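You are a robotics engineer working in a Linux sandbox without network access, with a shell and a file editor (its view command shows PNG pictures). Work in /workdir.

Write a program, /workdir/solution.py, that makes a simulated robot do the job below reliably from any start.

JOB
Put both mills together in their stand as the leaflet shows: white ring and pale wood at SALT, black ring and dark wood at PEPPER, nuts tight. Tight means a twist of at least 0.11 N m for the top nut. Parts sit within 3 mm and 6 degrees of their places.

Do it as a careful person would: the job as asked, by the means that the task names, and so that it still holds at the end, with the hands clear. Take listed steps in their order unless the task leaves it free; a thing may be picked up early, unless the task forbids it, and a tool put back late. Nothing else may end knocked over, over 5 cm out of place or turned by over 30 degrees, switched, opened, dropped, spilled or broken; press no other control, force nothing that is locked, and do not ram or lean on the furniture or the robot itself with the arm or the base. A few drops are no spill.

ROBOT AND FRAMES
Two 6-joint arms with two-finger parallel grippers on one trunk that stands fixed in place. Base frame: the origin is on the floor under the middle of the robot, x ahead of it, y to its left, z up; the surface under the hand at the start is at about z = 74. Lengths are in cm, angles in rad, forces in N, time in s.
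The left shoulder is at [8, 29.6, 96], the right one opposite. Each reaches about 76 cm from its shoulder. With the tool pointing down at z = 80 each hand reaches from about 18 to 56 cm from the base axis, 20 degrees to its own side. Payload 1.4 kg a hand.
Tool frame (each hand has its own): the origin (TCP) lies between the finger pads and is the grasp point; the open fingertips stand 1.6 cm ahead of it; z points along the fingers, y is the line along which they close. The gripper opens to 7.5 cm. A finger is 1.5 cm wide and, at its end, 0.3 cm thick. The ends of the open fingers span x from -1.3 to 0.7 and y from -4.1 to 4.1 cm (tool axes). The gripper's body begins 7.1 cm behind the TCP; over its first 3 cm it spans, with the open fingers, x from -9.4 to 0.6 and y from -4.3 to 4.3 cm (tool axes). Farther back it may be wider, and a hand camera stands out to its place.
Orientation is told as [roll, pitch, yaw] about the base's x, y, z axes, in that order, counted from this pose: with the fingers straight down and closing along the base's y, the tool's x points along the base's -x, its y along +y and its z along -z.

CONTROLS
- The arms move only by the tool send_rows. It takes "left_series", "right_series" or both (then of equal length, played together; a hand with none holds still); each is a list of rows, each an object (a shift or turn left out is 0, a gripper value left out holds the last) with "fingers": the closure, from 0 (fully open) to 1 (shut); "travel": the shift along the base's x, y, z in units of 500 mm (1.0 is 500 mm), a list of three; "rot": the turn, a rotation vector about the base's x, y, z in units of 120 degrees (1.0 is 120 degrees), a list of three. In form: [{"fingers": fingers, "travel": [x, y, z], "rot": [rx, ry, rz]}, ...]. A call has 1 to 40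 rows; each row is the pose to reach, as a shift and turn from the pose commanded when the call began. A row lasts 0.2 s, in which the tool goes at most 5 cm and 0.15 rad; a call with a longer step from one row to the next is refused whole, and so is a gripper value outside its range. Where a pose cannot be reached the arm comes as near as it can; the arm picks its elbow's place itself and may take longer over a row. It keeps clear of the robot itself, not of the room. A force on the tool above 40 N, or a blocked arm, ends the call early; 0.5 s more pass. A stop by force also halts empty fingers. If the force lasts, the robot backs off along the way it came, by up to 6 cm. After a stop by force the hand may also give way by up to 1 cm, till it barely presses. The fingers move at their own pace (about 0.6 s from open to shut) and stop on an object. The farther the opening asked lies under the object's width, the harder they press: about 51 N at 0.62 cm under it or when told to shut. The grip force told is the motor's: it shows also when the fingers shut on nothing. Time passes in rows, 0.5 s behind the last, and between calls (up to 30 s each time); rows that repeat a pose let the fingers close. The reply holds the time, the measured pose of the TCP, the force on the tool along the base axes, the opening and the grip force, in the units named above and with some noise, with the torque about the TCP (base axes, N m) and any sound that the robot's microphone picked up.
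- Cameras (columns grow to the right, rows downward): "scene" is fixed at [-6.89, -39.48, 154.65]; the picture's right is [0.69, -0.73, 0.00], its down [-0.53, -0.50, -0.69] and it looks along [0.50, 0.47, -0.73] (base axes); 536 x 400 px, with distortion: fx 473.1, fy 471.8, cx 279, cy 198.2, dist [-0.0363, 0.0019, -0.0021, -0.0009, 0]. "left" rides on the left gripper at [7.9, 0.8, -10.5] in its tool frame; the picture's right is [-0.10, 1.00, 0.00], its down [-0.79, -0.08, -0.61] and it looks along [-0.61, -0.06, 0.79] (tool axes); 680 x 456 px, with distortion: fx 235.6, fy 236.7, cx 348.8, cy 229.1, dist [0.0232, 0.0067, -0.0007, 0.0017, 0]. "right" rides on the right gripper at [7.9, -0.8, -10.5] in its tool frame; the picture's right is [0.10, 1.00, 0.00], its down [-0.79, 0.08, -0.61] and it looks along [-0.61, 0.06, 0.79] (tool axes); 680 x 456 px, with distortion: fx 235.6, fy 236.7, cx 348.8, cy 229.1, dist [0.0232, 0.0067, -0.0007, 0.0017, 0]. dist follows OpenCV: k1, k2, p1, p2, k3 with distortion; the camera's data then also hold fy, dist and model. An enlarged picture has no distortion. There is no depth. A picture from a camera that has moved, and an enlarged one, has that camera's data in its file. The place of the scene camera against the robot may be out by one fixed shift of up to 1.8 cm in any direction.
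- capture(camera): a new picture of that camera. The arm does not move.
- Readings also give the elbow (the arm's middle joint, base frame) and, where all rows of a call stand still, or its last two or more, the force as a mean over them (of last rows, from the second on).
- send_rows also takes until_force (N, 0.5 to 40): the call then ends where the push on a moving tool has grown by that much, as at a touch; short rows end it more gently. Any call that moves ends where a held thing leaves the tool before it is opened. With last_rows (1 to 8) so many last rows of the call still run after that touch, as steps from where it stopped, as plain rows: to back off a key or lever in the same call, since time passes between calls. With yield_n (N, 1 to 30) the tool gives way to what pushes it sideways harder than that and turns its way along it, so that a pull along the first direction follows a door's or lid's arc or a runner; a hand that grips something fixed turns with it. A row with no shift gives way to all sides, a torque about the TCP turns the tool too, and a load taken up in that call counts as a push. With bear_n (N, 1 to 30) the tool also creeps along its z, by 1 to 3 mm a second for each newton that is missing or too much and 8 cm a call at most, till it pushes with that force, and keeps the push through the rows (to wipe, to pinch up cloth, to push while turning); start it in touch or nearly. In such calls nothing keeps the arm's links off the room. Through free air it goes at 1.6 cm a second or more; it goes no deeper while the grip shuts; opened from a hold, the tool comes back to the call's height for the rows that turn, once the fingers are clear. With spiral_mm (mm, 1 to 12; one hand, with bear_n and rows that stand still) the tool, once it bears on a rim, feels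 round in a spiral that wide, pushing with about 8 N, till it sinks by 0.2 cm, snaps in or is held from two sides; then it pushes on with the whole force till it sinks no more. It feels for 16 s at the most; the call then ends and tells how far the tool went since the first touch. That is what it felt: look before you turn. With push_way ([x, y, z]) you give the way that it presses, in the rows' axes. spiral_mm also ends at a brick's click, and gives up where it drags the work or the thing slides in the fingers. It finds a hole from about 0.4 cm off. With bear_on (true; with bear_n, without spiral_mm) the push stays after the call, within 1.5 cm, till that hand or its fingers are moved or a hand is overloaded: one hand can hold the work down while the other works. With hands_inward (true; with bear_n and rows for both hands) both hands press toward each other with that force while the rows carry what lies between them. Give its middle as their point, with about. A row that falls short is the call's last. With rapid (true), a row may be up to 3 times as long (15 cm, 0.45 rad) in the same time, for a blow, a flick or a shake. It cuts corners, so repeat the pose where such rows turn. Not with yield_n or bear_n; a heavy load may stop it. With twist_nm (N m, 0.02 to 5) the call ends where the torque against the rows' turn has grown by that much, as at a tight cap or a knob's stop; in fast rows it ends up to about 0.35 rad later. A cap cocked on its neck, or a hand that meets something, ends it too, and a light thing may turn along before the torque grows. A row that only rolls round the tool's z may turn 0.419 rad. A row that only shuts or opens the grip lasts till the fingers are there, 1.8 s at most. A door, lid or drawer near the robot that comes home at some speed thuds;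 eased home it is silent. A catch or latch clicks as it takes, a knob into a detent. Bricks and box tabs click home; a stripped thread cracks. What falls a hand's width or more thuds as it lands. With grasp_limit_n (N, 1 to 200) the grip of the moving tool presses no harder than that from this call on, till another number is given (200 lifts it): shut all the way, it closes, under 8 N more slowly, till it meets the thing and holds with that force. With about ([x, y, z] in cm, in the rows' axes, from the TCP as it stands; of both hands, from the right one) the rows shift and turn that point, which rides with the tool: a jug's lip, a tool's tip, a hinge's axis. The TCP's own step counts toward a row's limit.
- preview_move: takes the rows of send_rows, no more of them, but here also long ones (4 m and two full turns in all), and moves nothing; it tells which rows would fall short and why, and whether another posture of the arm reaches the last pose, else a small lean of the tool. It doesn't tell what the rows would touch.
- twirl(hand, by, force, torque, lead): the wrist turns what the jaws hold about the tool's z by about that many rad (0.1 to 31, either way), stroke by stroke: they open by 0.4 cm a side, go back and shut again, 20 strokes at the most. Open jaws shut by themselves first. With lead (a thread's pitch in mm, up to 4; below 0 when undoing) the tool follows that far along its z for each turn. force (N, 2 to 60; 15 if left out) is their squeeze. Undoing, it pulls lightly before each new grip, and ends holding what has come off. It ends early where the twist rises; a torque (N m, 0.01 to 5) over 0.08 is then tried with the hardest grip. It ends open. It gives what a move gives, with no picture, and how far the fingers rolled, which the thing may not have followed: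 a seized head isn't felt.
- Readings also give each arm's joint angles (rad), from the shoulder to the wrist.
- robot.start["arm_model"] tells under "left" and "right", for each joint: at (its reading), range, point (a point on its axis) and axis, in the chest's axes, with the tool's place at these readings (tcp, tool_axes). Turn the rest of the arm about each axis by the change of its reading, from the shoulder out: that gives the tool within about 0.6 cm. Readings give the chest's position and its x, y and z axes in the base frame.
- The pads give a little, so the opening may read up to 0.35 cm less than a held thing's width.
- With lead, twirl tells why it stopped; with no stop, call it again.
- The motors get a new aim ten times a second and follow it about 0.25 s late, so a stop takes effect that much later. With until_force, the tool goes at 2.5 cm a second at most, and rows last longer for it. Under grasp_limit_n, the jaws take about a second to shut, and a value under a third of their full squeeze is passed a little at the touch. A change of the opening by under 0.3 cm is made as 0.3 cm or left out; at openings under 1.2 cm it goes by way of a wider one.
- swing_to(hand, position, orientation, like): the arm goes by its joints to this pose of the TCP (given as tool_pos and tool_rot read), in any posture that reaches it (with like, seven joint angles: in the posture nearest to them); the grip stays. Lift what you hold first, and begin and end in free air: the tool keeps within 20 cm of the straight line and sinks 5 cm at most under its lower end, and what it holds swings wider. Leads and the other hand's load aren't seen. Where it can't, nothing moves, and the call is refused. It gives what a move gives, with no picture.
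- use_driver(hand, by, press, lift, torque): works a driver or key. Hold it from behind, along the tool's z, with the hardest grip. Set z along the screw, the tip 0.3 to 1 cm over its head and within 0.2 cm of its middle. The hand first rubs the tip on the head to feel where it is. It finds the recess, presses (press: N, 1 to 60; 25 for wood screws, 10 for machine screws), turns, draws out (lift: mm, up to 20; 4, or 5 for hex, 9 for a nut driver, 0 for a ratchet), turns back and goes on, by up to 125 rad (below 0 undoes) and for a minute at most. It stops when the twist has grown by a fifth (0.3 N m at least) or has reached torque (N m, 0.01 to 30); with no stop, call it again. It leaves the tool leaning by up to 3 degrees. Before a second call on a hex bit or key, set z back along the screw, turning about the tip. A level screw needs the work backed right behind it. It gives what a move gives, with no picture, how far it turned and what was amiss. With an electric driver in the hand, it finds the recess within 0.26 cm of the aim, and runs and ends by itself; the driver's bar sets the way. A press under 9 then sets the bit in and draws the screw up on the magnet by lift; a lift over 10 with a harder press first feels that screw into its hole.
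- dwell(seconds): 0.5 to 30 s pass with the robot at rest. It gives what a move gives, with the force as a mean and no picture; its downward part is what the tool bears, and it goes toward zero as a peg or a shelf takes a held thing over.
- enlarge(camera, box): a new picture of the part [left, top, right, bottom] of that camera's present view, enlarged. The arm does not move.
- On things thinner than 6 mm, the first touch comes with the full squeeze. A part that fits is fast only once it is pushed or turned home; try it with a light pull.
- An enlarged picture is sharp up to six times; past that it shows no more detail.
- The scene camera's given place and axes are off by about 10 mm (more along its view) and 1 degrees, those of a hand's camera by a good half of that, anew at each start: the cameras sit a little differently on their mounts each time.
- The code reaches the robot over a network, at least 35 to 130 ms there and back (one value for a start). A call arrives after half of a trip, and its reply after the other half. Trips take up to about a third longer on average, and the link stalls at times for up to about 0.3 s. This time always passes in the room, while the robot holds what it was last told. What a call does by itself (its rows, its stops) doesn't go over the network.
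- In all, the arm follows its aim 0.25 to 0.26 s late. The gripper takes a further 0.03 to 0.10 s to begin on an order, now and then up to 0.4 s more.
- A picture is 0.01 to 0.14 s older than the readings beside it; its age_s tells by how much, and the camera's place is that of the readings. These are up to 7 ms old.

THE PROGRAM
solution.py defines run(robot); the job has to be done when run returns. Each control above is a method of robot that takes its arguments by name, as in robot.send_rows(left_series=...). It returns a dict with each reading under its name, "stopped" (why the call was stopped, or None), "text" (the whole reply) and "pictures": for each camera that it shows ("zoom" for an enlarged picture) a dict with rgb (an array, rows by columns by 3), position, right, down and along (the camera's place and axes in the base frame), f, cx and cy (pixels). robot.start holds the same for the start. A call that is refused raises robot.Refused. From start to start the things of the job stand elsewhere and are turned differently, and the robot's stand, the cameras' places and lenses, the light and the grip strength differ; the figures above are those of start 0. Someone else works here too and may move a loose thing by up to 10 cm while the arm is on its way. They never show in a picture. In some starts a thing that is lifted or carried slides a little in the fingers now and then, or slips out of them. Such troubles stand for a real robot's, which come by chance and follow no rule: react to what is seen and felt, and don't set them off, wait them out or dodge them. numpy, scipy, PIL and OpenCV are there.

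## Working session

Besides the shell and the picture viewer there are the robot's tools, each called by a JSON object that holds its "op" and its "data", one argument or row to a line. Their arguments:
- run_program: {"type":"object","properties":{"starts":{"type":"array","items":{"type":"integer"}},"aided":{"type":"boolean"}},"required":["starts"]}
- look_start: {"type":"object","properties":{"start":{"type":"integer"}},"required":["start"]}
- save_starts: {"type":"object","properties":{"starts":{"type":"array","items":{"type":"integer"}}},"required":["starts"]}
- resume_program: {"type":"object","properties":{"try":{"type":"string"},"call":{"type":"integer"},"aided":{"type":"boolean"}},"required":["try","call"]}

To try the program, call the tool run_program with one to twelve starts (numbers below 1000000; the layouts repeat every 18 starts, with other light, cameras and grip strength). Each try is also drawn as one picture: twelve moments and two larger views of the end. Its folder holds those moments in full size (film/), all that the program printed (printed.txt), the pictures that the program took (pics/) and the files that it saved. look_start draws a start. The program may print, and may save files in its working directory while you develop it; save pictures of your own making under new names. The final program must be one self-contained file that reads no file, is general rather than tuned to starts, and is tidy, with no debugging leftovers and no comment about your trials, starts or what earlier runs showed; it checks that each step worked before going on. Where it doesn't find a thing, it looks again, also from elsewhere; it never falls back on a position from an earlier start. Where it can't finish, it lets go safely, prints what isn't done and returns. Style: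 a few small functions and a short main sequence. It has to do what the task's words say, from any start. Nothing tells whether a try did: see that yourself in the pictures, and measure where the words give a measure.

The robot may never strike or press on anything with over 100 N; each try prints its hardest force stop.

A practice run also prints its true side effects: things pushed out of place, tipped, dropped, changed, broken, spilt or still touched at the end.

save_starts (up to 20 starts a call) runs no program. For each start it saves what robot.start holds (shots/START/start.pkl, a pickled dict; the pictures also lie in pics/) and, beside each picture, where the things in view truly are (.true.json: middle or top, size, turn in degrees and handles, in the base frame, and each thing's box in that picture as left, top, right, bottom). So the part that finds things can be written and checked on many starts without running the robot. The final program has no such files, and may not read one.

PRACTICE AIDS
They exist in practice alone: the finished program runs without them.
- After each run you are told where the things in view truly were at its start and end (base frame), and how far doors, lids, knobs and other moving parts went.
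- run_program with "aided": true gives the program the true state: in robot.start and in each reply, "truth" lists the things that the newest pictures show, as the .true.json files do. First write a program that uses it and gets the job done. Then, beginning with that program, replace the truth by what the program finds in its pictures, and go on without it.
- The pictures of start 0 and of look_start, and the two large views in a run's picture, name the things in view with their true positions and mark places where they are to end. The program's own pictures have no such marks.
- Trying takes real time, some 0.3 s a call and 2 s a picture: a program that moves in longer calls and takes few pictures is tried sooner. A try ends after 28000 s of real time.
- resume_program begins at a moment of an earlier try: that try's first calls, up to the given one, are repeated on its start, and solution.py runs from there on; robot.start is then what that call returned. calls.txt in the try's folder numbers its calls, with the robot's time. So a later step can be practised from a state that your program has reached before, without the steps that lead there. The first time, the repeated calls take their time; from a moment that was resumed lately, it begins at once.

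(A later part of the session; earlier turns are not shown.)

```bash
cd /workdir && cat src/70_bench.py src/74_survey.py
```

```text
# ---------------------------------------------------------------- the bench

class Mill:
    def __init__(self, name, pale, socket):
        self.name, self.pale, self.socket = name, pale, socket
        self.parts, self.begun, self.tight = {}, 0, False


NO_LEAFLET = block(shift(100, 0, TABLE), (20, 100, 27))


class Bench:
    """The robot and all that is known about the things on the table."""

    def __init__(self, robot):
        self.link = Link(robot)
        self.arms, self.mills = self.link.arms, [Mill("salt", True, SOCKETS[0]), Mill("pepper", False, SOCKETS[1])]
        self.parts, self.stand, self.leaflet, self.table, self.known = [], None, NO_LEAFLET, None, False

    def socket(self, mill):
        return carry(self.stand, mill.socket[None])[0]

    def in_mill(self, mill, height):
        """The pose of a part in the mill with its foot at that height."""
        return shift(*self.socket(mill)[:2], height) @ spin(2, yaw_of(self.stand))

    def on_axis(self, point):
        return any(norm((self.socket(mill) - point)[:2]) < 1.5 for mill in self.mills)

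    def over_stand(self, point):
        return np.all(abs(carry(inv(self.stand), point[None])[0, :2]) < STAND.HALF)

    def unheld(self):
        return [part for part in self.parts if all(part is not arm.held for arm in self.arms)]

    def loose(self, kind):
        return [part for part in self.parts if part.kind is kind and all(part is not mill.parts.get(kind) for mill in self.mills)]

    def missing(self):
        return [kind for kind in KINDS if sum(part.kind is kind for part in self.parts) < len(self.mills)]

    def is_new(self, part):
        twins = [known for known in self.parts if known.kind is part.kind and known.pale == part.pale]
        return len(twins) < 1 + (part.pale is None) and all(norm(known.middle - part.middle) > 1.8 for known in self.parts)

    def outlines(self):
        """For each known thing, points whose hull holds it."""
        corners, circle = grid([-1, 1], [-1, 1], [-1, 1]), carry(spin(2, rad(np.arange(0, 360, 45))), np.eye(3)[:1])[:, 0]
        things = [carry(self.stand @ shift(z=-1), corners * np.r_[np.add(STAND.HALF, 0.4), 1.2])]
        if self.leaflet is not NO_LEAFLET:
            inner = np.linalg.lstsq(self.leaflet[:6, :3], self.leaflet[:6, 3], rcond=None)[0] + self.leaflet[0, :3] * 5 - UP * 8
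            things.append(HalfspaceIntersection(self.leaflet * [1, 1, 1, -1], inner).intersections)
        for part in self.parts:
            profile = part.kind.shape.profile
            for piece in (profile[:7], profile[7:]) if part.kind is SPINDLES else (profile,):
                things.append(carry(part.pose, np.vstack([(r + 0.5) * circle + (z + up) * UP for r, z in piece for up in (-0.3, 0.3)])))
        return things

    def obstacles(self, without=(), arm_at=None):
        """The things on the table, and the arm and its poses given as arm_at."""
        balls = []
        if arm_at:
            arm, poses = arm_at[0], np.reshape(arm_at[1], (-1, 4, 4))
            hand = np.array([[0, 0, -1, 4.5], [-4.4, 0, -8, 7.5], [-4.4, 0, -16, 4.5], [7, 0, -11.4, 3.5]])
            if arm.held:
                hand = np.vstack([hand, placed_balls(arm.in_hand, arm.held.kind.balls[::2])])
            balls = np.concatenate([arm_balls(arm.side, joint_angles(arm.side, poses)[0]), placed_balls(poses, hand)], 1)
        if self.table is None:
            return Obstacles(TRUNK, [self.leaflet, block(shift(50, 0, TABLE), (80, 100, 16))], balls)
        posts = [post for part in self.unheld() if part not in without for post in part.posts()]
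        return Obstacles(TRUNK + posts, [BEAM, self.leaflet, block(self.stand @ shift(z=-1), (*STAND.HALF, 1))], balls)

    def is_free(self, arm, pose):
        """Whether the empty hand can be at that pose."""
        q, room = joint_room(arm, pose)
        return room > 0.3 and clearance(arm, pose, hand_balls(arm.width), self.obstacles(), q) > 1.5

    def room_round(self, part, places, without=()):
        return self.obstacles([part, *without]).distance(placed_balls(places, part.kind.balls), table=False)

    def try_to_go(self, arm, goal):
        balls = hand_balls(arm.width)
        if arm.held:
            balls = np.vstack([balls, placed_balls(arm.in_hand, arm.held.kind.balls[1:])])
        return travel(arm, goal, balls, self.obstacles(arm_at=(arm.other, arm.other.pose)))

    def go(self, arm, goal):
        if not self.try_to_go(arm, goal):
            self.try_to_go(arm.other, parking(arm.other))
            if not self.try_to_go(arm, goal):
                raise Trouble(f"the {arm.side} arm did not get through")

    def park(self, arm):
        if norm(displacement(arm.pose, parking(arm))[:3]) > 3:
            self.go(arm, parking(arm))

    def hiders(self, view, guess):
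        """The fingers and the other parts, which may stand in the way of the view."""
        others = [part for part in self.parts if view.shows(view.project(part.middle[None]), -300)[0]
                  and not (part.kind.shape is guess.shape and norm(part.middle - guess.middle) < 2)]
        return view.fingers + [(part.kind.shape, part.pose) for part in others]

    def measure(self, views, *guesses):
        measure(views, guesses, self.hiders)

    def best_guess(self, views, *rounds):
        """The guess that fits the views best. Each round's are wilder than the last one's and have to fit clearly
        better; beyond the second round they are only tried while none is good."""
        best, score = None, -1.0
        for rank, guesses in enumerate(rounds):
            for guess in guesses if rank < 2 or min(best.qualities) < Guess.GOOD else ():
                self.measure(views, guess)
                if min(guess.qualities) - 0.03 * rank ** 2 > score:
                    best, score = guess, min(guess.qualities) - 0.03 * rank ** 2
        return best


def over_table(arm, outward, reach, z, tilt):
    """The tool's pose at that reach from the shoulder, swung outward by so many degrees."""
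    heading = rad(outward) * np.sign(SHOULDERS[arm.side][1])
    return hand_pose(np.r_[SHOULDERS[arm.side][:2] + reach * np.array([np.cos(heading), np.sin(heading)]), z],
                     heading, rad(tilt))


def parking(arm):
    return over_table(arm, 45, 30, 101, 12)


# ---------------------------------------------------------------- finding things on the table

SURVEY = ((-40, 30, 99, 5), (-32, 45, 99, 20), (0, 45, 99, 20), (5, 26, 99, 4), (32, 45, 99, 20), (55, 26, 99, 4))
CELL = 0.5
CELLS = np.dstack(np.meshgrid(np.arange(0, 115, CELL), np.arange(-90, 90, CELL)))


def glance(bench, arm, place):
    """Two pictures of the table from one of the survey's places."""
    bench.park(arm.other)
    there = bench.try_to_go(arm, over_table(arm, *place))
    return [arm.enlarge(np.array([across, 0.0]), 0.544) for across in (0.3, 0.71) if there]


def bare_map(views, z):
    """For each cell at that height: from 1 where all the views show the table behind it to -1 where none does."""
    total, count = np.zeros((2, *CELLS.shape[:2]), np.float32)
    for view in views:
        pixels = view.project(np.dstack([CELLS, np.full(CELLS.shape[:2], z)]))
        total += view.shows(pixels) * (1 - 2 * sample(view.covered(), pixels))
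        count += view.shows(pixels)
    return total / np.maximum(count, 1)


def match(bare, inside, outside, yaws):
    """Where on the map the points inside are covered and those outside are bare: score up to 1, and pose."""
    best, half = (-1.0, None), int(norm(outside, axis=1).max() / CELL) + 1
    for yaw in yaws:
        pattern = np.zeros((2 * half + 1, 2 * half + 1), np.float32)
        for points, weight in ((inside, -0.5), (outside, 0.5)):
            columns, rows = (points @ spin(2, yaw)[:2, :2].T / CELL + half).round().astype(int).T
            np.add.at(pattern, (rows, columns), weight / len(points))
        _, score, _, (column, row) = cv2.minMaxLoc(cv2.filter2D(bare, -1, pattern, borderType=cv2.BORDER_CONSTANT))
        if score > best[0]:
            best = score, upright(np.r_[CELLS[row, column], TABLE], yaw)
    return best


def stand_in(views):
    """The stand's rough pose if the views show it, else None."""
    points = grid(np.arange(-14, 14.1, 0.5), np.arange(-8, 8.1, 0.5))
    beyond = (abs(points) - STAND.HALF).max(1)
    score, pose = match(bare_map(views, TABLE + STAND.HEIGHT), points[beyond < -0.6], points[beyond > 1.2], rad(np.arange(0, 180, 5)))
    return shift(z=STAND.HEIGHT) @ pose if score > 0.6 else None


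def find_stand(bench):
    """Looks for the stand; returns the arm that sees it, and its pose either way round."""
    for place in SURVEY:
        for arm in bench.arms:
            rough = stand_in(glance(bench, arm, place))
            if rough is None:
                continue
            view = arm.look(rough[:3, 3], 24)
            fit = fit_stand(view, rough, spread([1.5] * 3, 0.05, 0.05, 0.07))[0]
            if fit.quality > 0.72 and fit.visible > 0.85:
                return arm, upright(view.at_height(view.project(fit.pose[None, :3, 3]), rough[2, 3])[0], yaw_of(fit.pose))
    raise Trouble("the stand was not found")


def calibrate(bench):
    """Finds the stand and measures both arms against it."""
    finder, stand = find_stand(bench)
    calibration = Calibration(bench.arms, stand)
    calibration.observe(finder)
    for arm in (finder, finder.other):
        bench.park(arm.other)
        seen = 0
        for pose in calibration_poses(arm, calibration.stand()[:3, 3], 14):
            seen += seen < 8 and bench.try_to_go(arm, pose) and calibration.observe(arm)
        if seen < 5:
            raise Trouble(f"the {arm.side} camera did not see enough of the stand")
        arm.table_tint = np.median(calibration.tints[arm.side], 0)
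    bench.stand = calibration.stand() @ spin(2, np.pi * (calibration.votes < 0))


def leaflet_in(bare):
    """The leaflet, which leans back from a straight foot, as a convex block."""
    face = grid(np.arange(0.5, 6, 0.5), np.arange(-20, 20.1, 0.5))
    front = grid(np.arange(-4, -0.9, 0.5), np.arange(-22, 22.1, 1.0))
    sides = grid(np.arange(-2, 3, 0.5), np.r_[-25:-21.9:0.25, 22:25.1:0.25])
    score, foot = match(bare, face, np.vstack([front, sides]), rad(np.arange(-75, 76, 3)))
    if score < 0.5:
        return NO_LEAFLET
    slope = (foot @ spin(1, rad(25)))[:3, 0]
    return np.vstack([block(foot @ shift(9.5, 0, 13), (10, 21.5, 14)), np.r_[-slope, 0.5 - slope @ foot[:3, 3]]])


def patches(bench, view):
    """The patches in the view that are neither the table nor a known thing: their middles and areas (cm2)."""
    mask = view.covered().astype(np.uint8)
    for points in bench.outlines():
        if carry(inv(view.pose), points)[:, 2].min() > 1:
            cv2.fillConvexPoly(mask, cv2.convexHull(view.project(points).astype(np.int32)), 0)
    mask = cv2.morphologyEx(mask, cv2.MORPH_OPEN, np.ones((3, 3)))
    _, _, boxes, middles = cv2.connectedComponentsWithStats(cv2.morphologyEx(mask, cv2.MORPH_CLOSE, np.ones((5, 5))))
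    whole = view.shows(boxes[:, :2], 1) & view.shows(boxes[:, :2] + boxes[:, 2:4], 1)
    sights, depths = view.at_height(middles, TABLE + 1.5) - view.eye, 1 / norm(view.rays(middles), axis=1)
    areas = boxes[:, 4] * (norm(sights, axis=1) / view.f) ** 2 * depths ** 3
    keep = whole & (areas > 0.6) & (areas < 70) & (norm(sights, axis=1) < 70)
    return list(zip(middles[keep], areas[keep]))


def best_views(views, point, count):
    showing = [view for view in views if view.shows(view.project(point[None]), 25)[0]]
    return sorted(showing, key=lambda view: norm(view.eye - point))[:count]


def is_pale(view, guess):
    """Whether the part's side that faces the camera is brighter than a dark part would be."""
    toward = carry(inv(guess.pose), view.eye[None])[0]
    angles = np.arctan2(toward[1], toward[0]) + np.linspace(-0.9, 0.9, 7)
    heights = np.linspace(0.3, 0.95, 6) * guess.shape.height
    points = [[r * np.cos(a), r * np.sin(a), z] for z, r in zip(heights, np.interp(heights, *guess.shape.profile.T[::-1]))
              for a in angles]
    colours = sample(view.rgb, view.project(carry(guess.pose, np.array([points]))))
    return np.median(tints(colours)[..., 2]) - view.table_tint[2] > -0.7


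def ways_to_rest(bench, shape, view, pixel):
    """Guesses for a shape that shows round that pixel and rests on the table or the stand, upright first."""
    for rest in shape.rests():
        heart = carry(rest, shape.heart[None])[0, 2]
        lift = STAND.HEIGHT * bench.over_stand(view.at_height(pixel[None], heart + STAND.HEIGHT)[0])
        spot = np.r_[view.at_height(pixel[None], heart + lift)[0, :2], lift]
        lies = abs(rest[2, 2]) < 0.97
        for yaw in rad(np.arange(0, 360, 30 if lies else 360)):
            yield resting(shape, upright(spot, yaw) @ rest, 0.2 + 0.3 * shape.radius + 0.1 * lies * shape.height)


def identify(bench, views, view, middle, area, fallen):
    """The missing part that makes that patch of the view, or None. fallen lets it lie in any way."""
    guesses = []
    for kind in bench.missing():
        if not 0.15 < area / (2 * kind.shape.radius * min(kind.shape.height + 1, 4 * kind.shape.radius)) < 1.8:
            continue
        for guess in islice(ways_to_rest(bench, kind.shape, view, middle), None if fallen else 1):
            bench.measure([view], guess)
            guesses.append((guess.quality, kind, guess))
    best = (0.62, None)
    for quality, kind, guess in sorted(guesses, key=lambda entry: -entry[0])[:4]:
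        if quality > Guess.MET:
            guess, seeing = resting(kind.shape, guess.pose, 0.25), best_views(views, guess.middle, 4)
            bench.measure(seeing or [view], guess)
            score = np.mean(sorted(guess.qualities + [quality])[-3:]) + 0.04 * guess.pose[2, 2]
            if score > best[0]:
                best = score, Part(kind, is_pale(view, guess) if kind in COLOURED else None, guess.pose)
    return best[1]


def gather(bench, views, fallen):
    """Adds the missing parts that the views show to the bench."""
    tried = []
    while bench.missing():
        found = [(view, middle, area, view.at_height(middle[None], TABLE + 1.5)[0])
                 for view in views for middle, area in patches(bench, view)]
        for view, middle, area, spot in sorted(found, key=lambda patch: norm(patch[3] - patch[0].eye)):
            near = [seen for seen, place in tried if norm(place - spot) < 2]
            if view in near or len(near) > 2:
                continue
            tried.append((view, spot))
            part = identify(bench, views, view, middle, area, fallen)
            if part and bench.is_new(part):
                bench.parts.append(part)
                break
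        else:
            return


def recheck_stand(bench, views):
    """Makes sure that the stand is where it was, or finds where it has gone."""
    for pose, play in ((bench.stand, 0.2), (stand_in(views), 1.0)):
        if pose is not None:
            turn = wrap(yaw_of(pose) - yaw_of(bench.stand), np.pi)
            guess = Guess(STAND, upright(pose[:3, 3], yaw_of(bench.stand) + turn), spread(play, play, 0.01, 1e-4, 1e-4, play / 12))
            bench.measure(best_views(views, guess.middle, 4), guess)
            if guess.quality > Guess.MET:
                bench.stand = guess.pose if norm(guess.middle - bench.stand[:3, 3]) > 0.4 else bench.stand
                return
    raise Trouble("the stand is gone")
```

```bash
cd /workdir && cat src/78_choose.py src/80_handle.py
```

```text
# ---------------------------------------------------------------- choosing holds and places
# A table of ease has an entry for each hold and each of the TURNS of the hand round the part's axis.

TURNS = rad(np.arange(0, 360, 7.5))
QUARTER, BACK_OFF, LIFT, IMPOSSIBLE = 12, 5.5, 2.5, -9.0


def hiding(arm, poses, obstacles):
    """How much the things hide from the camera, at each row of poses, what is between the fingers at its first."""
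    aim = poses[:, :1, None, :3, 3]
    sights = aim + unit((poses @ arm.mount)[:, :, None, :3, 3] - aim) * np.arange(2.5, 11, 2)[:, None]
    return np.clip(0.7 - obstacles.distance(np.pad(sights, ((0, 0), (0, 0), (0, 0), (0, 1))), table=False), 0, 1).sum(1)


def ease(arm, way, grips, opening, obstacles):
    """How easy it is to take a part along the way with each of the grips (its poses in the tool's frame) and to
    back off at the end with open fingers, judged by the gaps to things and to the arm's limits, and by the camera's
    view; level jaws are best."""
    poses = way @ spin(2, TURNS)[:, None] @ inv(grips)[:, None, None]
    poses = np.concatenate([poses, poses[:, :, -1:] @ shift(z=-BACK_OFF * np.array([0.5, 1]))], 2)
    table, rows = np.full(poses.shape[:2], IMPOSSIBLE), (poses[..., 0, 2, 2] < 0) & (abs(poses[..., 0, 2, 1]) < 0.56)
    rows &= joint_angles(arm.side, poses)[1].min(-1) > -3
    if rows.any():
        q, room = joint_room(arm, poses[rows])
        rows[rows], q, room = room.min(1) > 0, q[room.min(1) > 0], room[room.min(1) > 0].min(1)
    if rows.any():
        gaps = clearance(arm, poses[rows], hand_balls(opening), obstacles, q).min(1)
        score = 1.6 + 0.3 * np.minimum(room, 2) + np.minimum(gaps, 2.5) - 0.3 * np.minimum(q[:, 0, 5] ** 2, 3)
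        score -= 3 * poses[rows][:, 0, 2, 1] ** 2 + hiding(arm, poses[rows][:, -3:], obstacles)
        table[rows] = np.where(gaps > 0.45, np.maximum(score, 0.1), IMPOSSIBLE)
    return table


def grips_of(holds):
    return np.array([hold.pose for hold in holds])


def ease_at(bench, arm, part, place, grips):
    """The ease of taking the part up from that place, or of putting it down there."""
    return ease(arm, shift(z=np.array([LIFT, 0])) @ place, grips, part.kind.opening, bench.obstacles([part]))


def lowest(kind, grip):
    """How low the foot can be taken; with a ring, the spindle's tip would meet the gripper's body."""
    return max(kind.seat, TIP + 0.6 + (grip[2, 3] - Fingers.BASE) / grip[2, 2]) if kind is RINGS else kind.seat


def clockwise_run(table):
    """For each entry, how many follow each other clockwise from it on through which the hand can go."""
    return np.cumprod([np.roll(table, k, -1) > 0 for k in range(19)], 0).sum(0)


def ease_in(bench, arm, part, mill, grips):
    """The ease of putting the part into the mill. A nut has to be given its first turn too."""
    kind, obstacles, tables = part.kind, bench.obstacles([part, *mill.parts.values()]), []
    for grip in grips:
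        heights = np.linspace(kind.entry + 2, lowest(kind, grip), 4)
        tables.append(ease(arm, bench.in_mill(mill, heights), grip[None], kind.opening, obstacles)[0])
    if kind is NUTS:
        run = clockwise_run(np.array(tables))
        return np.where(run > 4, tables + 0.15 * np.minimum(run - 11, 0), IMPOSSIBLE)
    return np.array(tables)


class Move:
    """The best way to carry a part with one grip, given both arms' tables of ease for taking and putting.
    With a period, the hand's turn round the part has to be the same at both ends but for so many entries."""

    def __init__(self, bench, part, takes, puts, place, period=1):
        holds, self.part, self.place = part.kind.holds[:puts.shape[1]], part, place
        takes, puts = takes[:, :len(holds)], np.tile(puts.reshape(2, len(holds), -1, period).max(2), len(TURNS) // period)
        scores = np.minimum(takes, puts) + 0.2 * np.maximum(takes, puts) - np.array([[hold.cost] for hold in holds])
        scores[np.minimum(takes, puts) < 0] = IMPOSSIBLE
        side, hold, turn = np.unravel_index(scores.argmax(), scores.shape)
        self.arm, self.hold, self.score = bench.arms[side], holds[hold], scores.max()
        self.grip = self.hold.pose @ spin(2, -TURNS[turn])

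    def __bool__(self):
        return bool(self.score > IMPOSSIBLE)


def free_places(bench, part, near, lying=False):
    """Poses in which the part can stand or lie on the table with room round it, the nearest to the point first."""
    spots = grid(np.arange(22, 64, 5.0), np.arange(-60, 61, 6.0), [0.0])
    reach = np.min([norm(spots[:, :2] - shoulder[:2], axis=1) for shoulder in SHOULDERS.values()], 0)
    on_table = sample(blur(bench.table, 5 / CELL), (spots[None, :, :2] - CELLS[0, 0]) / CELL)[0] > 0.5
    spots = spots[on_table & (reach > 28) & (reach < 58)]
    spots = spots[np.argsort(norm(spots[:, :2] - near[:2], axis=1))]
    if lying:
        places = (upright(spots[:, None], rad(np.arange(0, 360, 45))) @ part.kind.shape.lying()).reshape(-1, 4, 4)
    else:
        places = shift(*(spots + TABLE * UP).T)
    return places[bench.room_round(part, places) > 3]


def best_of(moves, good=5.0):
    """The first good one of the moves, else the best."""
    best = None
    for move in moves:
        if move and move.score > good:
            return move
        if move and (best is None or move.score > best.score):
            best = move
    return best


def ease_of_all(bench, part, place):
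    return np.array([ease_at(bench, arm, part, place, grips_of(part.kind.holds)) for arm in bench.arms])


def effort(kind, tables):
    """From tables of ease, the effort of one step with each arm and hold."""
    best = np.full((*tables.shape[:-2], len(kind.holds)), IMPOSSIBLE)
    best[..., :tables.shape[-2]] = tables.max(-1)
    return np.where(best > 0, 6 - best + [hold.cost for hold in kind.holds], np.inf)


def some(places, count):
    """So many of the places, taken the more thinly the later they come."""
    return places[np.unique((np.linspace(0, 1, count) ** 1.5 * (len(places) - 1)).astype(int))] if len(places) else places


def choose(bench, part, mill):
    """The next move for the part: into the mill, else to the first of the places on the table by way of which it
    gets there with the least effort, being taken in another way at each."""
    kind, here = part.kind, ease_of_all(bench, part, part.pose)
    into = np.array([ease_in(bench, arm, part, mill, grips_of(kind.mill_holds)) for arm in bench.arms])
    direct = Move(bench, part, here, into, None, QUARTER if kind is SPINDLES else 1)
    if direct or here.max() < 0:
        return direct
    places, tables, between = [], [], (part.foot + bench.socket(mill)) / 2
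    for lying, count in ((False, 20), (True, 60)):
        places += list(some(free_places(bench, part, between, lying), count))
        tables += [ease_of_all(bench, part, place) for place in places[len(tables):]]
        steps, onward = effort(kind, np.array(tables)), np.full(len(places), np.inf)
        for _ in range(4):
            in_hand = np.minimum(effort(kind, into), (steps + onward[:, None, None]).min(0))
            onward = (steps + in_hand).min((1, 2))
        totals = (effort(kind, here) + steps).min((1, 2)) + onward
        if totals.min() < 12:
            break
    return Move(bench, part, here, tables[totals.argmin()], places[totals.argmin()]) if totals.min() < np.inf else None


def make_room(bench, part):
    """A move that takes a neighbour away from the part."""
    others = [other for kind in KINDS for other in bench.loose(kind) if other is not part and norm(other.middle - part.middle) < 15]
    for other in sorted(others, key=lambda other: norm(other.middle - part.middle)):
        here, places = ease_of_all(bench, other, other.pose), free_places(bench, other, other.foot, not other.stands)
        places = places[norm(places[:, :3, 3] - part.middle, axis=1) > 22]
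        move = best_of(Move(bench, other, here, ease_of_all(bench, other, place), place) for place in some(places, 20))
        if move:
            return move
    return None


# ---------------------------------------------------------------- looking at parts

def look_at(arm, part, margin=3.0):
    return arm.look(part.middle, max(part.kind.shape.height, 2 * part.kind.shape.radius) + margin)


def watch(bench, arm, points, work=None):
    """Takes the hand to where its camera sees the points; if the other hand is to go through the poses work,
    from their side and out of their way. Tells whether it got there."""
    aim, distance, dip, pan, nod = np.random.default_rng(0).uniform(
        [-np.pi, 22, 0.05, -0.25, -0.45], [np.pi, 48, 0.9, 0.25, -0.1], (8000, 5)).T
    eyes = np.mean(points, 0) - distance[:, None] * np.c_[np.cos(aim) * np.cos(dip), np.sin(aim) * np.cos(dip), -np.sin(dip)]
    tools = hand_pose(eyes, aim + pan, np.pi / 2 - dip - rad(37.5) - nod) @ shift(*-arm.mount[:3, 3])
    q, room = joint_room(arm, tools)
    score, usable = -distance / 15 - (dip / 0.6) ** 2, (room > 1) & (tools[:, 2, 3] > 92)
    if work is not None:
        score -= ((abs(wrap(aim - np.arctan2(work[0, 1, 2], work[0, 0, 2]))) - np.pi / 2) / 0.5) ** 2
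    best = np.flatnonzero(usable)[np.argsort(-score[usable])[:250]]
    if not len(best):
        return False
    busy = (arm.other, arm.other.pose if work is None else work)
    gaps = clearance(arm, tools[best], hand_balls(arm.width), bench.obstacles(arm_at=busy), q[best])
    sights = np.concatenate([p + unit(eyes[best] - p)[:, None] * np.arange(4.0, 20)[:, None] for p in points], 1)
    hidden = np.minimum(bench.obstacles().distance(np.pad(sights, ((0, 0), (0, 0), (0, 1)))) - 1, 0)
    order = np.argsort(-(score[best] + 1.5 * np.minimum(gaps - 5, 0) + 2 * hidden))
    return any(bench.try_to_go(arm, tools[best[k]]) for k in order[gaps[order] > 2.5][:12:3])


def views_of(bench, point, size):
    """Pictures of the point, one from each hand that can get a view of it, the nearer first."""
    views = []
    for arm in sorted(bench.arms, key=lambda arm: norm(point - SHOULDERS[arm.side])):
        bench.park(arm.other)
        if watch(bench, arm, [point]):
            views.append(arm.look(point, size))
    if not views:
        raise Trouble("there is no view to be had")
    return views


def locate(bench, part, views, play):
    """Measures where a part rests, which may be off by about play; tells False if it rests in another way."""
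    shape, before = part.kind.shape, part.pose
    best = bench.best_guess(views, [resting(shape, before, play)], [resting(shape, before, 2 * play + 0.2)],
                            ways_to_rest(bench, shape, views[0], views[0].project(carry(before, shape.heart[None]))[0]))
    if best.quality < 0.6:
        raise Trouble(f"the {part.kind.name} is not where it was")
    part.pose = best.pose
    return before[:3, 2] @ best.pose[:3, 2] > np.cos(rad(15))


def in_fingers(arm, play, slide=0.0, swing=0.0):
    """A guess for the held part, slid along its axis and swung between the pads by so much, give or take play."""
    pivot = arm.pose @ shift(*arm.hold.point)
    arm.held.pose = arm.part_pose
    pose = pivot @ spin(1, swing) @ inv(pivot) @ arm.part_pose @ shift(z=slide)
    turns = (play / 8, 0.045 if arm.held.kind is NUTS else play / 3, play / 8)
    return Guess(arm.held.kind.shape, pose, loose(pose, pivot, (play, 0.1, play), turns))


def check_grip(bench, arm, *watchers):
    """Measures how the part lies in the fingers. A nut's outline is the same whether it leans towards the camera or
    away from it, so that a swing has to be seen by the other hand too."""
    part, height = arm.held, arm.held.kind.shape.height
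    part.pose = arm.part_pose
    swings = [0] if part.kind is NUTS and not watchers else rad(np.arange(-36, 37, 12))
    wild = (in_fingers(arm, 0.4, *change) for change in grid(np.arange(-1.0 * (height // 4), height // 4 + 1), swings))
    views = [look_at(hand, part, 3.5 + 0.25 * height) for hand in (arm, *watchers)]
    best = bench.best_guess(views, [in_fingers(arm, 0.15)], [in_fingers(arm, 0.6)], wild)
    if best.qualities[0] < 0.6 or abs(arm.width - part.kind.width) > 0.75:
        raise Trouble(f"the {part.kind.name} is not properly in the hand")
    part.pose, arm.in_hand = best.pose, inv(arm.pose) @ best.pose


def find_square(arm):
    """Measures how the square foot of the held spindle is turned. It mirrors the table, so that it shows faintly."""
    for _ in range(3):
        pose = arm.part_pose
        view = arm.look(pose[:3, 3], 6)
        fits = [Fit(view, SPINDLE.foot, pose @ spin(2, turn), spread([0.03] * 3, 0.002, 0.002, 0.08), view.fingers)
                for turn in rad(np.arange(-45, 45, 10))]
        best = max(fits, key=lambda fit: fit.quality)
        rivals = [fit.quality for fit in fits if abs(wrap(yaw_of(fit.pose) - yaw_of(best.pose), np.pi / 2)) > 0.15]
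        if best.quality > max(rivals) + 0.15:
            arm.in_hand = arm.in_hand @ spin(2, yaw_of(inv(pose) @ best.pose))
            return
        arm.move(shift(z=1.0) @ arm.pose)
    raise Trouble("the spindle's foot was not made out")


# ---------------------------------------------------------------- picking up and setting down

def lift(bench, arm):
    """Lifts the held part off the table, or straight up out of a mill."""
    foot = arm.part_pose[:3, 3]
    arm.move(shift(z=max(arm.held.kind.entry + 2 - foot[2], 0) if bench.on_axis(foot) else LIFT) @ arm.pose, 0.8)


def pick_up(bench, move):
    """Closes in on the part, looking at it, and takes it. Tells False if it turns out to need another move."""
    arm, part, release = move.arm, move.part, inv(move.grip)
    bench.park(arm.other)
    arm.open_to(part.kind.opening)
    for back, play in ((14, 0.8), (BACK_OFF, 0.5), (4.0, 0.2), (1.2, 0.12)):
        goal = part.pose @ release @ shift(z=-back)
        if back < BACK_OFF:
            arm.move(goal)
        elif back == BACK_OFF or bench.is_free(arm, goal):
            bench.go(arm, goal)
        else:
            continue
        alike = locate(bench, part, [look_at(arm, part, 3 + 6 * play)], play)
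        if not alike or back >= BACK_OFF and ease_at(bench, arm, part, part.pose, move.grip[None])[0, 0] < 0:
            arm.move(arm.pose @ shift(z=min(back - BACK_OFF, 0)))
            return False
    arm.move(part.pose @ release)
    arm.settle(part.pose @ release, move.hold.point, 0.12)
    arm.grip(part.kind.force)
    arm.held, arm.hold, arm.in_hand = part, move.hold, inv(arm.pose) @ part.pose
    lift(bench, arm)
    check_grip(bench, arm)
    return True


def lower(arm, place):
    """Lowers the held part straight down to the place; tells how far above it something stopped it."""
    above = arm.part_pose[2, 3] - place[2, 3]
    while above > 0.1:
        arm.move(arm.holding(shift(z=max(above - 1.5, -0.3)) @ place), 0.5, touching=True)
        before, above = above, arm.part_pose[2, 3] - place[2, 3]
        if above > before - 0.1:
            break
    return above


def let_go(arm):
    arm.relax()
    arm.held.pose = arm.part_pose
    arm.open_to(arm.held.kind.opening)
    arm.held = None
    arm.move(arm.pose @ shift(z=-BACK_OFF))


def set_down(bench, arm, places):
    """Puts the held part on the table, at the first of the places that the hand gets to."""
    part = arm.held
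    for place in places:
        table = ease_at(bench, arm, part, place, arm.in_hand[None])[0]
        place = place @ spin(2, TURNS[table.argmax()])
        if table.max() > 0 and bench.room_round(part, place) > 0.8 and bench.try_to_go(arm, arm.holding(shift(z=LIFT) @ place)):
            lower(arm, shift(z=-0.3) @ place)
            let_go(arm)
            part.pose = place
            return
    raise Trouble(f"there is no place for the {part.kind.name}")


def put_aside(bench, arm):
    """Stands the held part on a free spot near by, or else lays it there."""
    set_down(bench, arm, [place for lying in (False, True) for place in free_places(bench, arm.held, arm.part_pose[:3, 3], lying)])
```

```bash
cd /workdir && cat src/84_mill.py src/86_fetch.py src/90_main.py
```

```text
# ---------------------------------------------------------------- putting parts into a mill

def landmarks(bench, mill, kind):
    """Guesses for what shows where a part of this kind goes in, the telling one first, and that point on it."""
    if kind is SPINDLES:
        return [Guess(STAND, bench.stand, spread([0.1] * 3, [0.002] * 3))], mill.socket
    below = {BARRELS: [RINGS], HEADS: [SPINDLES, BARRELS], NUTS: [HEADS]}[kind]
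    guesses = []
    for part in map(mill.parts.get, below):
        lean = 0.012 if part.kind is SPINDLES else 0.008
        guesses.append(Guess(part.kind.shape, part.pose, spread(0.1, 0.1, 0.1, lean, lean, 0.01), 0.6 if part.kind is SPINDLES else None))
    return guesses, UP * (kind.gate - below[0].seat)


def find_gate(bench, hands, mill, gate):
    """Looks from the hands at the held part and at the place where it goes in; returns that place."""
    arm, kind = hands[0], hands[0].held.kind
    size = {SPINDLES: 9, BARRELS: 13, HEADS: 12, NUTS: 9}[kind]
    middle = gate + UP * {SPINDLES: 1.5, BARRELS: 3.5, HEADS: -1.0, NUTS: -1.5}[kind]
    held, (marks, point) = in_fingers(arm, 0.12), landmarks(bench, mill, kind)
    bench.measure([hand.look(middle, size) for hand in hands], held, *marks)
    if marks[0].quality < Guess.MET:
        raise Trouble(f"the place for the {kind.name} was not seen")
    arm.in_hand = inv(arm.pose) @ held.pose
    if min(held.qualities) < 0.6:
        check_grip(bench, *hands)
    return carry(marks[0].pose, point[None])[0]


def shoulder_turn(arm, point, depth):
    """The turn of the joints that lowers the point by the shoulder alone, which strays least."""
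    return np.array([0, depth / (norm(point[:2] - SHOULDERS[arm.side][:2]) - 2), 0, 0, 0, 0])


def enter(bench, hands, mill, yaw):
    """Pecks till the held part has gone into its close fit; returns where that is."""
    arm, kind = hands[0], hands[0].held.kind
    gate = np.r_[bench.socket(mill)[:2], kind.gate]

    def over(height):
        return arm.pose_at(arm.joints_for(arm.holding(upright(gate, yaw))) - shoulder_turn(arm, gate, height))

    for attempt in range(10):
        arm.move(over(0.9))
        if attempt % 3 == 2:
            check_grip(bench, *hands)
        arm.settle(over(0.7), arm.in_hand[:3, 3], 0.12)
        gate = find_gate(bench, hands, mill, gate)
        arm.settle(over(0.6), arm.in_hand[:3, 3], 0.05)
        for depth in (arm.part_pose[2, 3] - gate[2] + 0.6, 0.7):
            arm.drive(arm.joints + np.outer([0.4, 0.7, 1], shoulder_turn(arm, gate, depth)), touching=True)
            if arm.part_pose[2, 3] < gate[2] - 0.3:
                return gate
    raise Trouble(f"the {kind.name} would not go in")


def push_home(arm, place):
    """Lowers the held part to its place, and tries again from a little higher if it catches on the way."""
    for _ in range(4):
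        above = lower(arm, place)
        if above < 0.35:
            return
        arm.move(arm.holding(shift(z=above + 0.5) @ place))
        arm.settle(arm.holding(shift(z=above + 0.4) @ place), arm.in_hand[:3, 3], 0.08)
    raise Trouble(f"the {arm.held.kind.name} would not go home")


def put_in(bench, arm, mill):
    """Puts the held part into the mill. Tells False if the hand can't, the way that it holds the part."""
    part, kind = arm.held, arm.held.kind
    if kind is SPINDLES:
        find_square(arm)
    table = ease_in(bench, arm, part, mill, arm.in_hand[None])[0]
    turn = table[::QUARTER].argmax() * QUARTER if kind is SPINDLES else table.argmax()
    if table[turn] < 0:
        return False
    axis, yaw, low = bench.socket(mill)[:2], yaw_of(bench.stand) + TURNS[turn], lowest(kind, arm.in_hand)

    def at(height):
        return shift(*axis, height) @ spin(2, yaw)

    mill.begun = max(mill.begun, len(mill.parts) + 1)
    bench.go(arm, arm.holding(at(kind.entry + 2)))
    work = arm.holding(at(np.linspace(kind.entry + 2, low, 3)))
    watched = kind.gate and watch(bench, arm.other, at(np.array([kind.gate + 0.5, kind.gate - 0.5]))[:, :3, 3], work)
    hands = [arm, arm.other] if watched else [arm]
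    check_grip(bench, arm)
    if kind.entry != kind.gate:
        arm.move(arm.holding(at(kind.entry + 1)))
        arm.settle(arm.holding(at(kind.entry + 1)), arm.in_hand[:3, 3], 0.15)
        push_home(arm, at(kind.gate + 1.5 if kind.gate else low + 0.3))
    if kind.gate:
        axis = enter(bench, hands, mill, yaw)[:2]
    if kind is NUTS:
        hands = [arm]
        bench.park(arm.other)
        run = clockwise_run(nut_ease(bench, arm, mill, arm.in_hand[None]))[0, turn]
        stroke(arm, at(arm.part_pose[2, 3]), TURNS[:max(run, 2)])
    elif kind.gate:
        push_home(arm, at(low))
    let_go(arm)
    part.pose = at(part.foot[2] if kind is NUTS else kind.seat)
    if not sits(bench, mill, part, [look_at(hand, part) for hand in hands]):
        raise Trouble(f"the {kind.name} does not sit right")
    mill.parts[kind] = part
    return True


def sits(bench, mill, part, views):
    """Measures a part that is on the mill's axis, and tells whether it is home; a nut may still be on its way."""
    lean = 0.01 if part.kind in (HEADS, NUTS) else 0.03
    guess = Guess(part.kind.shape, part.pose, spread(0.12, 0.12, 0.45, lean, lean, 0.03))
    bench.measure(views, guess)
    off = guess.pose[:3, 3] - bench.in_mill(mill, part.kind.seat)[:3, 3]
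    home = (guess.quality > Guess.SURE and norm(off[:2]) < 0.6 and guess.pose[2, 2] > np.cos(rad(5))
            and -0.45 < off[2] < (1.2 if part.kind is NUTS else 0.45))
    if part.kind is NUTS or not home:
        part.pose = guess.pose
    return home


# ---------------------------------------------------------------- screwing the nuts on

TIGHT, SCREW_GRIP, NUT_OPENING = 0.2, 30, 3.6


def nut_ease(bench, arm, mill, grips):
    way = bench.in_mill(mill, np.array([TIP, NUTS.seat]))
    return ease(arm, way, grips, NUTS.opening, bench.obstacles([arm.held, *mill.parts.values()]))


def stroke(arm, start, turns):
    """Turns the nut clockwise from its pose start, pressing lightly; tells whether the twist rose to TIGHT."""
    return arm.follow(arm.holding(shift(z=-0.15) @ start @ spin(2, -turns[1:])), touching=True, twist_nm=TIGHT) == "twist"


def gap_under_nut(bench, arm, mill):
    """Measures the nut and the head; returns how far they are apart."""
    head, nut = mill.parts[HEADS], mill.parts[NUTS]
    for play in (0.1, 0.4):
        guesses = [Guess(part.kind.shape, part.pose, spread([play] * 3, [0.012] * 3)) for part in (nut, head)]
        bench.measure([arm.look(nut.foot - UP, 9)], *guesses)
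        if min(guess.quality for guess in guesses) > Guess.MET:
            nut.pose, head.pose = (guess.pose for guess in guesses)
            return nut.foot[2] - head.foot[2] - HEAD.height
        arm.link.call("dwell", seconds=1.5)
    raise Trouble("the nut is not on its spindle")


def screw_on(bench, mill):
    """Turns the nut stroke by stroke till it is down on the head and the twist has risen twice running."""
    nut, grips = mill.parts[NUTS], grips_of(NUTS.mill_holds)
    tables = np.array([nut_ease(bench, arm, mill, grips) for arm in bench.arms])
    runs = clockwise_run(tables - 3.0)
    scores = runs - np.array([[hold.cost] for hold in NUTS.mill_holds]) * 6 + 0.1 * tables
    side, choice, turn = np.unravel_index(scores.argmax(), scores.shape)
    arm, hold, turns = bench.arms[side], NUTS.mill_holds[choice], TURNS[:runs[side, choice, turn]]
    if len(turns) < 4:
        raise Trouble("no hand can turn the nut")
    yaw, arm.in_hand, idle, stops = yaw_of(bench.stand) + TURNS[turn], hold.pose, 0, 0
    bench.park(arm.other)
    arm.open_to(NUT_OPENING)
    bench.go(arm, arm.holding(upright(nut.foot, yaw)) @ shift(z=-BACK_OFF))
    gap_under_nut(bench, arm, mill)
    arm.move(arm.holding(upright(nut.foot, yaw)))
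    for _ in range(int(rad(3300) / turns[-1])):
        gap = gap_under_nut(bench, arm, mill)
        start, idle = upright(nut.foot, yaw), idle + (gap < -0.05)
        arm.settle(arm.holding(start), hold.point, 0.12)
        arm.grip(SCREW_GRIP if idle < 5 else 1.5 * SCREW_GRIP)
        gripped = abs(arm.width - NUTS.width) < 0.25
        stops = stops + 1 if gripped and stroke(arm, start, turns) and gap < 0.1 else 0
        mill.tight = stops == 2
        arm.relax()
        arm.open_to(NUT_OPENING)
        if mill.tight:
            break
        turned = wrap(yaw - yaw_of(arm.part_pose) - np.pi / 2) + np.pi / 2
        arm.follow(arm.holding(start @ spin(2, -np.linspace(turned, 0, 12)[1:])))
    arm.move(arm.pose @ shift(z=-BACK_OFF))
    if not mill.tight:
        raise Trouble("the nut does not get tight")


# ---------------------------------------------------------------- fetching a nut from beyond the fingers' reach

def in_reach(bench, nut, place):
    """How easily the nut could be taken from that place once the other parts are off the table."""
    obstacles = bench.obstacles([part for part in bench.parts if part is nut or part.kind is not NUTS])
    return max(ease(arm, place[None], grips_of(NUTS.mill_holds), NUTS.opening, obstacles).max() for arm in bench.arms)


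def drag_way(start, end):
    """A barrel's poses: down over the point start, along the table to the point end, and up."""
    return shift(*np.transpose([start + 3 * UP, start, (start + end) / 2, end, end + 3 * UP]))


def drag_ease(bench, arm, barrel, nut, end, grips):
    return ease(arm, drag_way(nut.foot, end), grips, BARRELS.opening, bench.obstacles([barrel, nut]))


def drags(bench, nut):
    """Moves that take a barrel so that it can pull the nut to a place where the fingers get at it."""
    grips, takes = grips_of(BARRELS.holds), [(barrel, ease_of_all(bench, barrel, barrel.pose)) for barrel in bench.loose(BARRELS)]
    for length, heading in grid([7, 10, 13], rad(np.arange(90, 271, 15))):
        end = nut.foot + length * np.array([np.cos(heading), np.sin(heading), 0])
        if in_reach(bench, nut, shift(*(end + unit(nut.foot - end) * 2.5))) < 3:
            continue
        for barrel, here in takes:
            room = bench.room_round(barrel, shift(*np.linspace(nut.foot, end, 8).T), [nut])
            if room[0] > -0.5 and room.min() > min(room[0] - 0.1, 1.2) and room[-1] > 1.2:
                yield Move(bench, barrel, here, np.array([drag_ease(bench, arm, barrel, nut, end, grips) for arm in bench.arms]), end)


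def take_off(bench, mill):
    """Takes the topmost part off the mill and puts it aside."""
    part = mill.parts[KINDS[len(mill.parts) - 1]]
    ways = np.array([ease_in(bench, arm, part, mill, grips_of(part.kind.mill_holds)) for arm in bench.arms])
    part.pose = bench.in_mill(mill, part.kind.seat)
    move = Move(bench, part, ways, ways, None)
    if move and pick_up(bench, move):
        mill.parts.popitem()
        put_aside(bench, move.arm)


def fetch(bench, nut):
    """Sets a barrel over the nut like a cup, pulls it closer, and puts the barrel back."""
    locate(bench, nut, views_of(bench, nut.middle, 10), 0.6)
    if not nut.stands or in_reach(bench, nut, nut.pose) > 0:
        return
    if not bench.loose(BARRELS):
        return take_off(bench, min(bench.mills, key=lambda mill: len(mill.parts)))
    move = best_of(drags(bench, nut))
    if not move:
        raise Trouble("the nut is out of reach")
    arm, barrel, home = move.arm, move.part, move.part.pose
    if not pick_up(bench, move):
        return
    table = drag_ease(bench, arm, barrel, nut, move.place, arm.in_hand[None])[0]
    if table.max() > 0:
        way = drag_way(nut.foot, move.place) @ spin(2, TURNS[table.argmax()])
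        bench.go(arm, arm.holding(way[0]))
        check_grip(bench, arm)
        arm.settle(arm.holding(way[0]), arm.in_hand[:3, 3], 0.15)
        above = lower(arm, shift(z=-0.5) @ way[1]) - 0.5
        if above < 0.8:
            arm.move(arm.holding(shift(z=above + 0.1) @ way[3]), 0.5, touching=True)
            nut.pose = shift(*(move.place + 0.85 * unit(nut.foot - move.place)))
        arm.move(shift(z=3) @ arm.pose, 0.6)
    set_down(bench, arm, [home, *free_places(bench, barrel, home[:3, 3])])


# ---------------------------------------------------------------- the job

def is_stuck(bench, mill, part, views):
    """Looks for the part on its way down the mill's axis."""
    guesses = [Guess(part.kind.shape, bench.in_mill(mill, height), spread(0.25, 0.25, 0.4, 0.08, 0.08, 0.03))
               for height in np.arange(part.kind.seat + 0.5, part.kind.entry + 0.5)]
    for guess in guesses:
        part.pose = guess.pose
        bench.measure(views, guess)
    best = max(guesses, key=lambda guess: np.mean(guess.qualities))
    part.pose = best.pose
    return min(best.qualities) > Guess.SURE and best.quality > Guess.GOOD


def take_stock(bench, mill):
    """Sees how far the mill has got; the topmost part tells. One that is stuck counts as a loose part."""
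    views = views_of(bench, bench.socket(mill) + 7 * UP, 22)
    others = [part for part in bench.parts if norm((part.foot - bench.socket(mill))[:2]) > 2]
    for count in range(mill.begun, -1, -1):
        mill.parts = {kind: Part(kind, mill.pale if kind in COLOURED else None, bench.in_mill(mill, kind.seat)) for kind in KINDS[:count]}
        bench.parts = others + list(mill.parts.values())
        if not count or sits(bench, mill, bench.parts[-1], views):
            break
        if is_stuck(bench, mill, bench.parts[-1], views):
            mill.parts.popitem()
            break
    mill.tight &= NUTS in mill.parts


def survey(bench):
    """Finds the leaflet and all the parts afresh."""
    views = [view for arm in bench.arms for place in SURVEY for view in glance(bench, arm, place)]
    if bench.table is None:
        bench.table = bare_map(views, TABLE + 0.2)
        bench.leaflet = leaflet_in(bench.table)
    recheck_stand(bench, views)
    for mill in bench.mills:
        if mill.begun:
            take_stock(bench, mill)
    bench.parts = [part for part in bench.parts if bench.on_axis(part.foot)]
    for fallen in (False, True):
        gather(bench, views, fallen)
    bench.known = True


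def free_hands(bench):
    """Puts down what the hands still hold, and takes them away from the things. A nut stays on its spindle."""
    for arm in bench.arms:
        if arm.held and arm.width > arm.held.kind.width / 2:
            foot = arm.part_pose[:3, 3]
            if not (arm.held.kind is NUTS and bench.on_axis(foot) and foot[2] < TIP - 0.1):
                lift(bench, arm)
                put_aside(bench, arm)
        arm.held = None
        if arm.read("gripper_force") > 3:
            arm.relax()
            arm.open_to(arm.width + 2)
        backs = [pose for pose in arm.pose @ shift(z=np.array([-10, -BACK_OFF])) if bench.is_free(arm, pose)]
        if backs and arm.pose[2, 3] < 94:
            bench.try_to_go(arm, backs[0])
        bench.park(arm)


def add_part(bench, mill, kind):
    """Takes a part of that kind to the mill, or one step towards that."""
    parts = [part for part in bench.loose(kind) if part.pale in (None, mill.pale)]
    for part in parts:
        if not part.stands:
            locate(bench, part, views_of(bench, part.middle, 2 * part.kind.shape.radius + part.kind.shape.height + 5), 0.6)
    moves = list(filter(None, (choose(bench, part, mill) for part in parts)))
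    moves = moves or list(filter(None, (make_room(bench, part) for part in parts)))
    if not moves:
        raise Trouble(f"no {kind.name} for the {mill.name} mill is within reach")
    move = max(moves, key=lambda move: move.score + 2 * (move.place is None))
    if not pick_up(bench, move):
        return
    if move.place is not None:
        set_down(bench, move.arm, [move.place])
    elif not put_in(bench, move.arm, mill):
        put_aside(bench, move.arm)


def next_step(bench):
    """Does the next thing that is to be done, in the leaflet's order. Tells True once all is seen to be done."""
    if bench.stand is None:
        return calibrate(bench)
    if not bench.known:
        free_hands(bench)
        return survey(bench)
    far = [nut for nut in bench.loose(NUTS) if nut.stands and in_reach(bench, nut, nut.pose) < 0]
    for kind in KINDS:
        for mill in bench.mills:
            if kind not in mill.parts:
                return fetch(bench, far[0]) if far and kind not in (SPINDLES, RINGS) else add_part(bench, mill, kind)
            if kind is NUTS and not mill.tight:
                return screw_on(bench, mill)
    for mill in bench.mills:
        take_stock(bench, mill)
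    return all(mill.tight for mill in bench.mills)


def run(robot):
    bench, troubles = Bench(robot), 0
    for arm in bench.arms:
        measure_mount(arm)
    for _ in range(60):
        try:
            if troubles > 10 or next_step(bench):
                break
        except (Trouble, robot.Refused) as trouble:
            print(f"Looking again: {trouble}.")
            bench.known, troubles = False, troubles + 1
    try:
        free_hands(bench)
    except (Trouble, robot.Refused) as trouble:
        print(f"The hands are not clear: {trouble}.")
    for mill in bench.mills:
        lacking = [kind.name for kind in KINDS if kind not in mill.parts] + ["tightening"] * (not mill.tight)
        print(f"The {mill.name} mill " + (f"lacks: {', '.join(lacking)}." if lacking else "is together and tight."))
```

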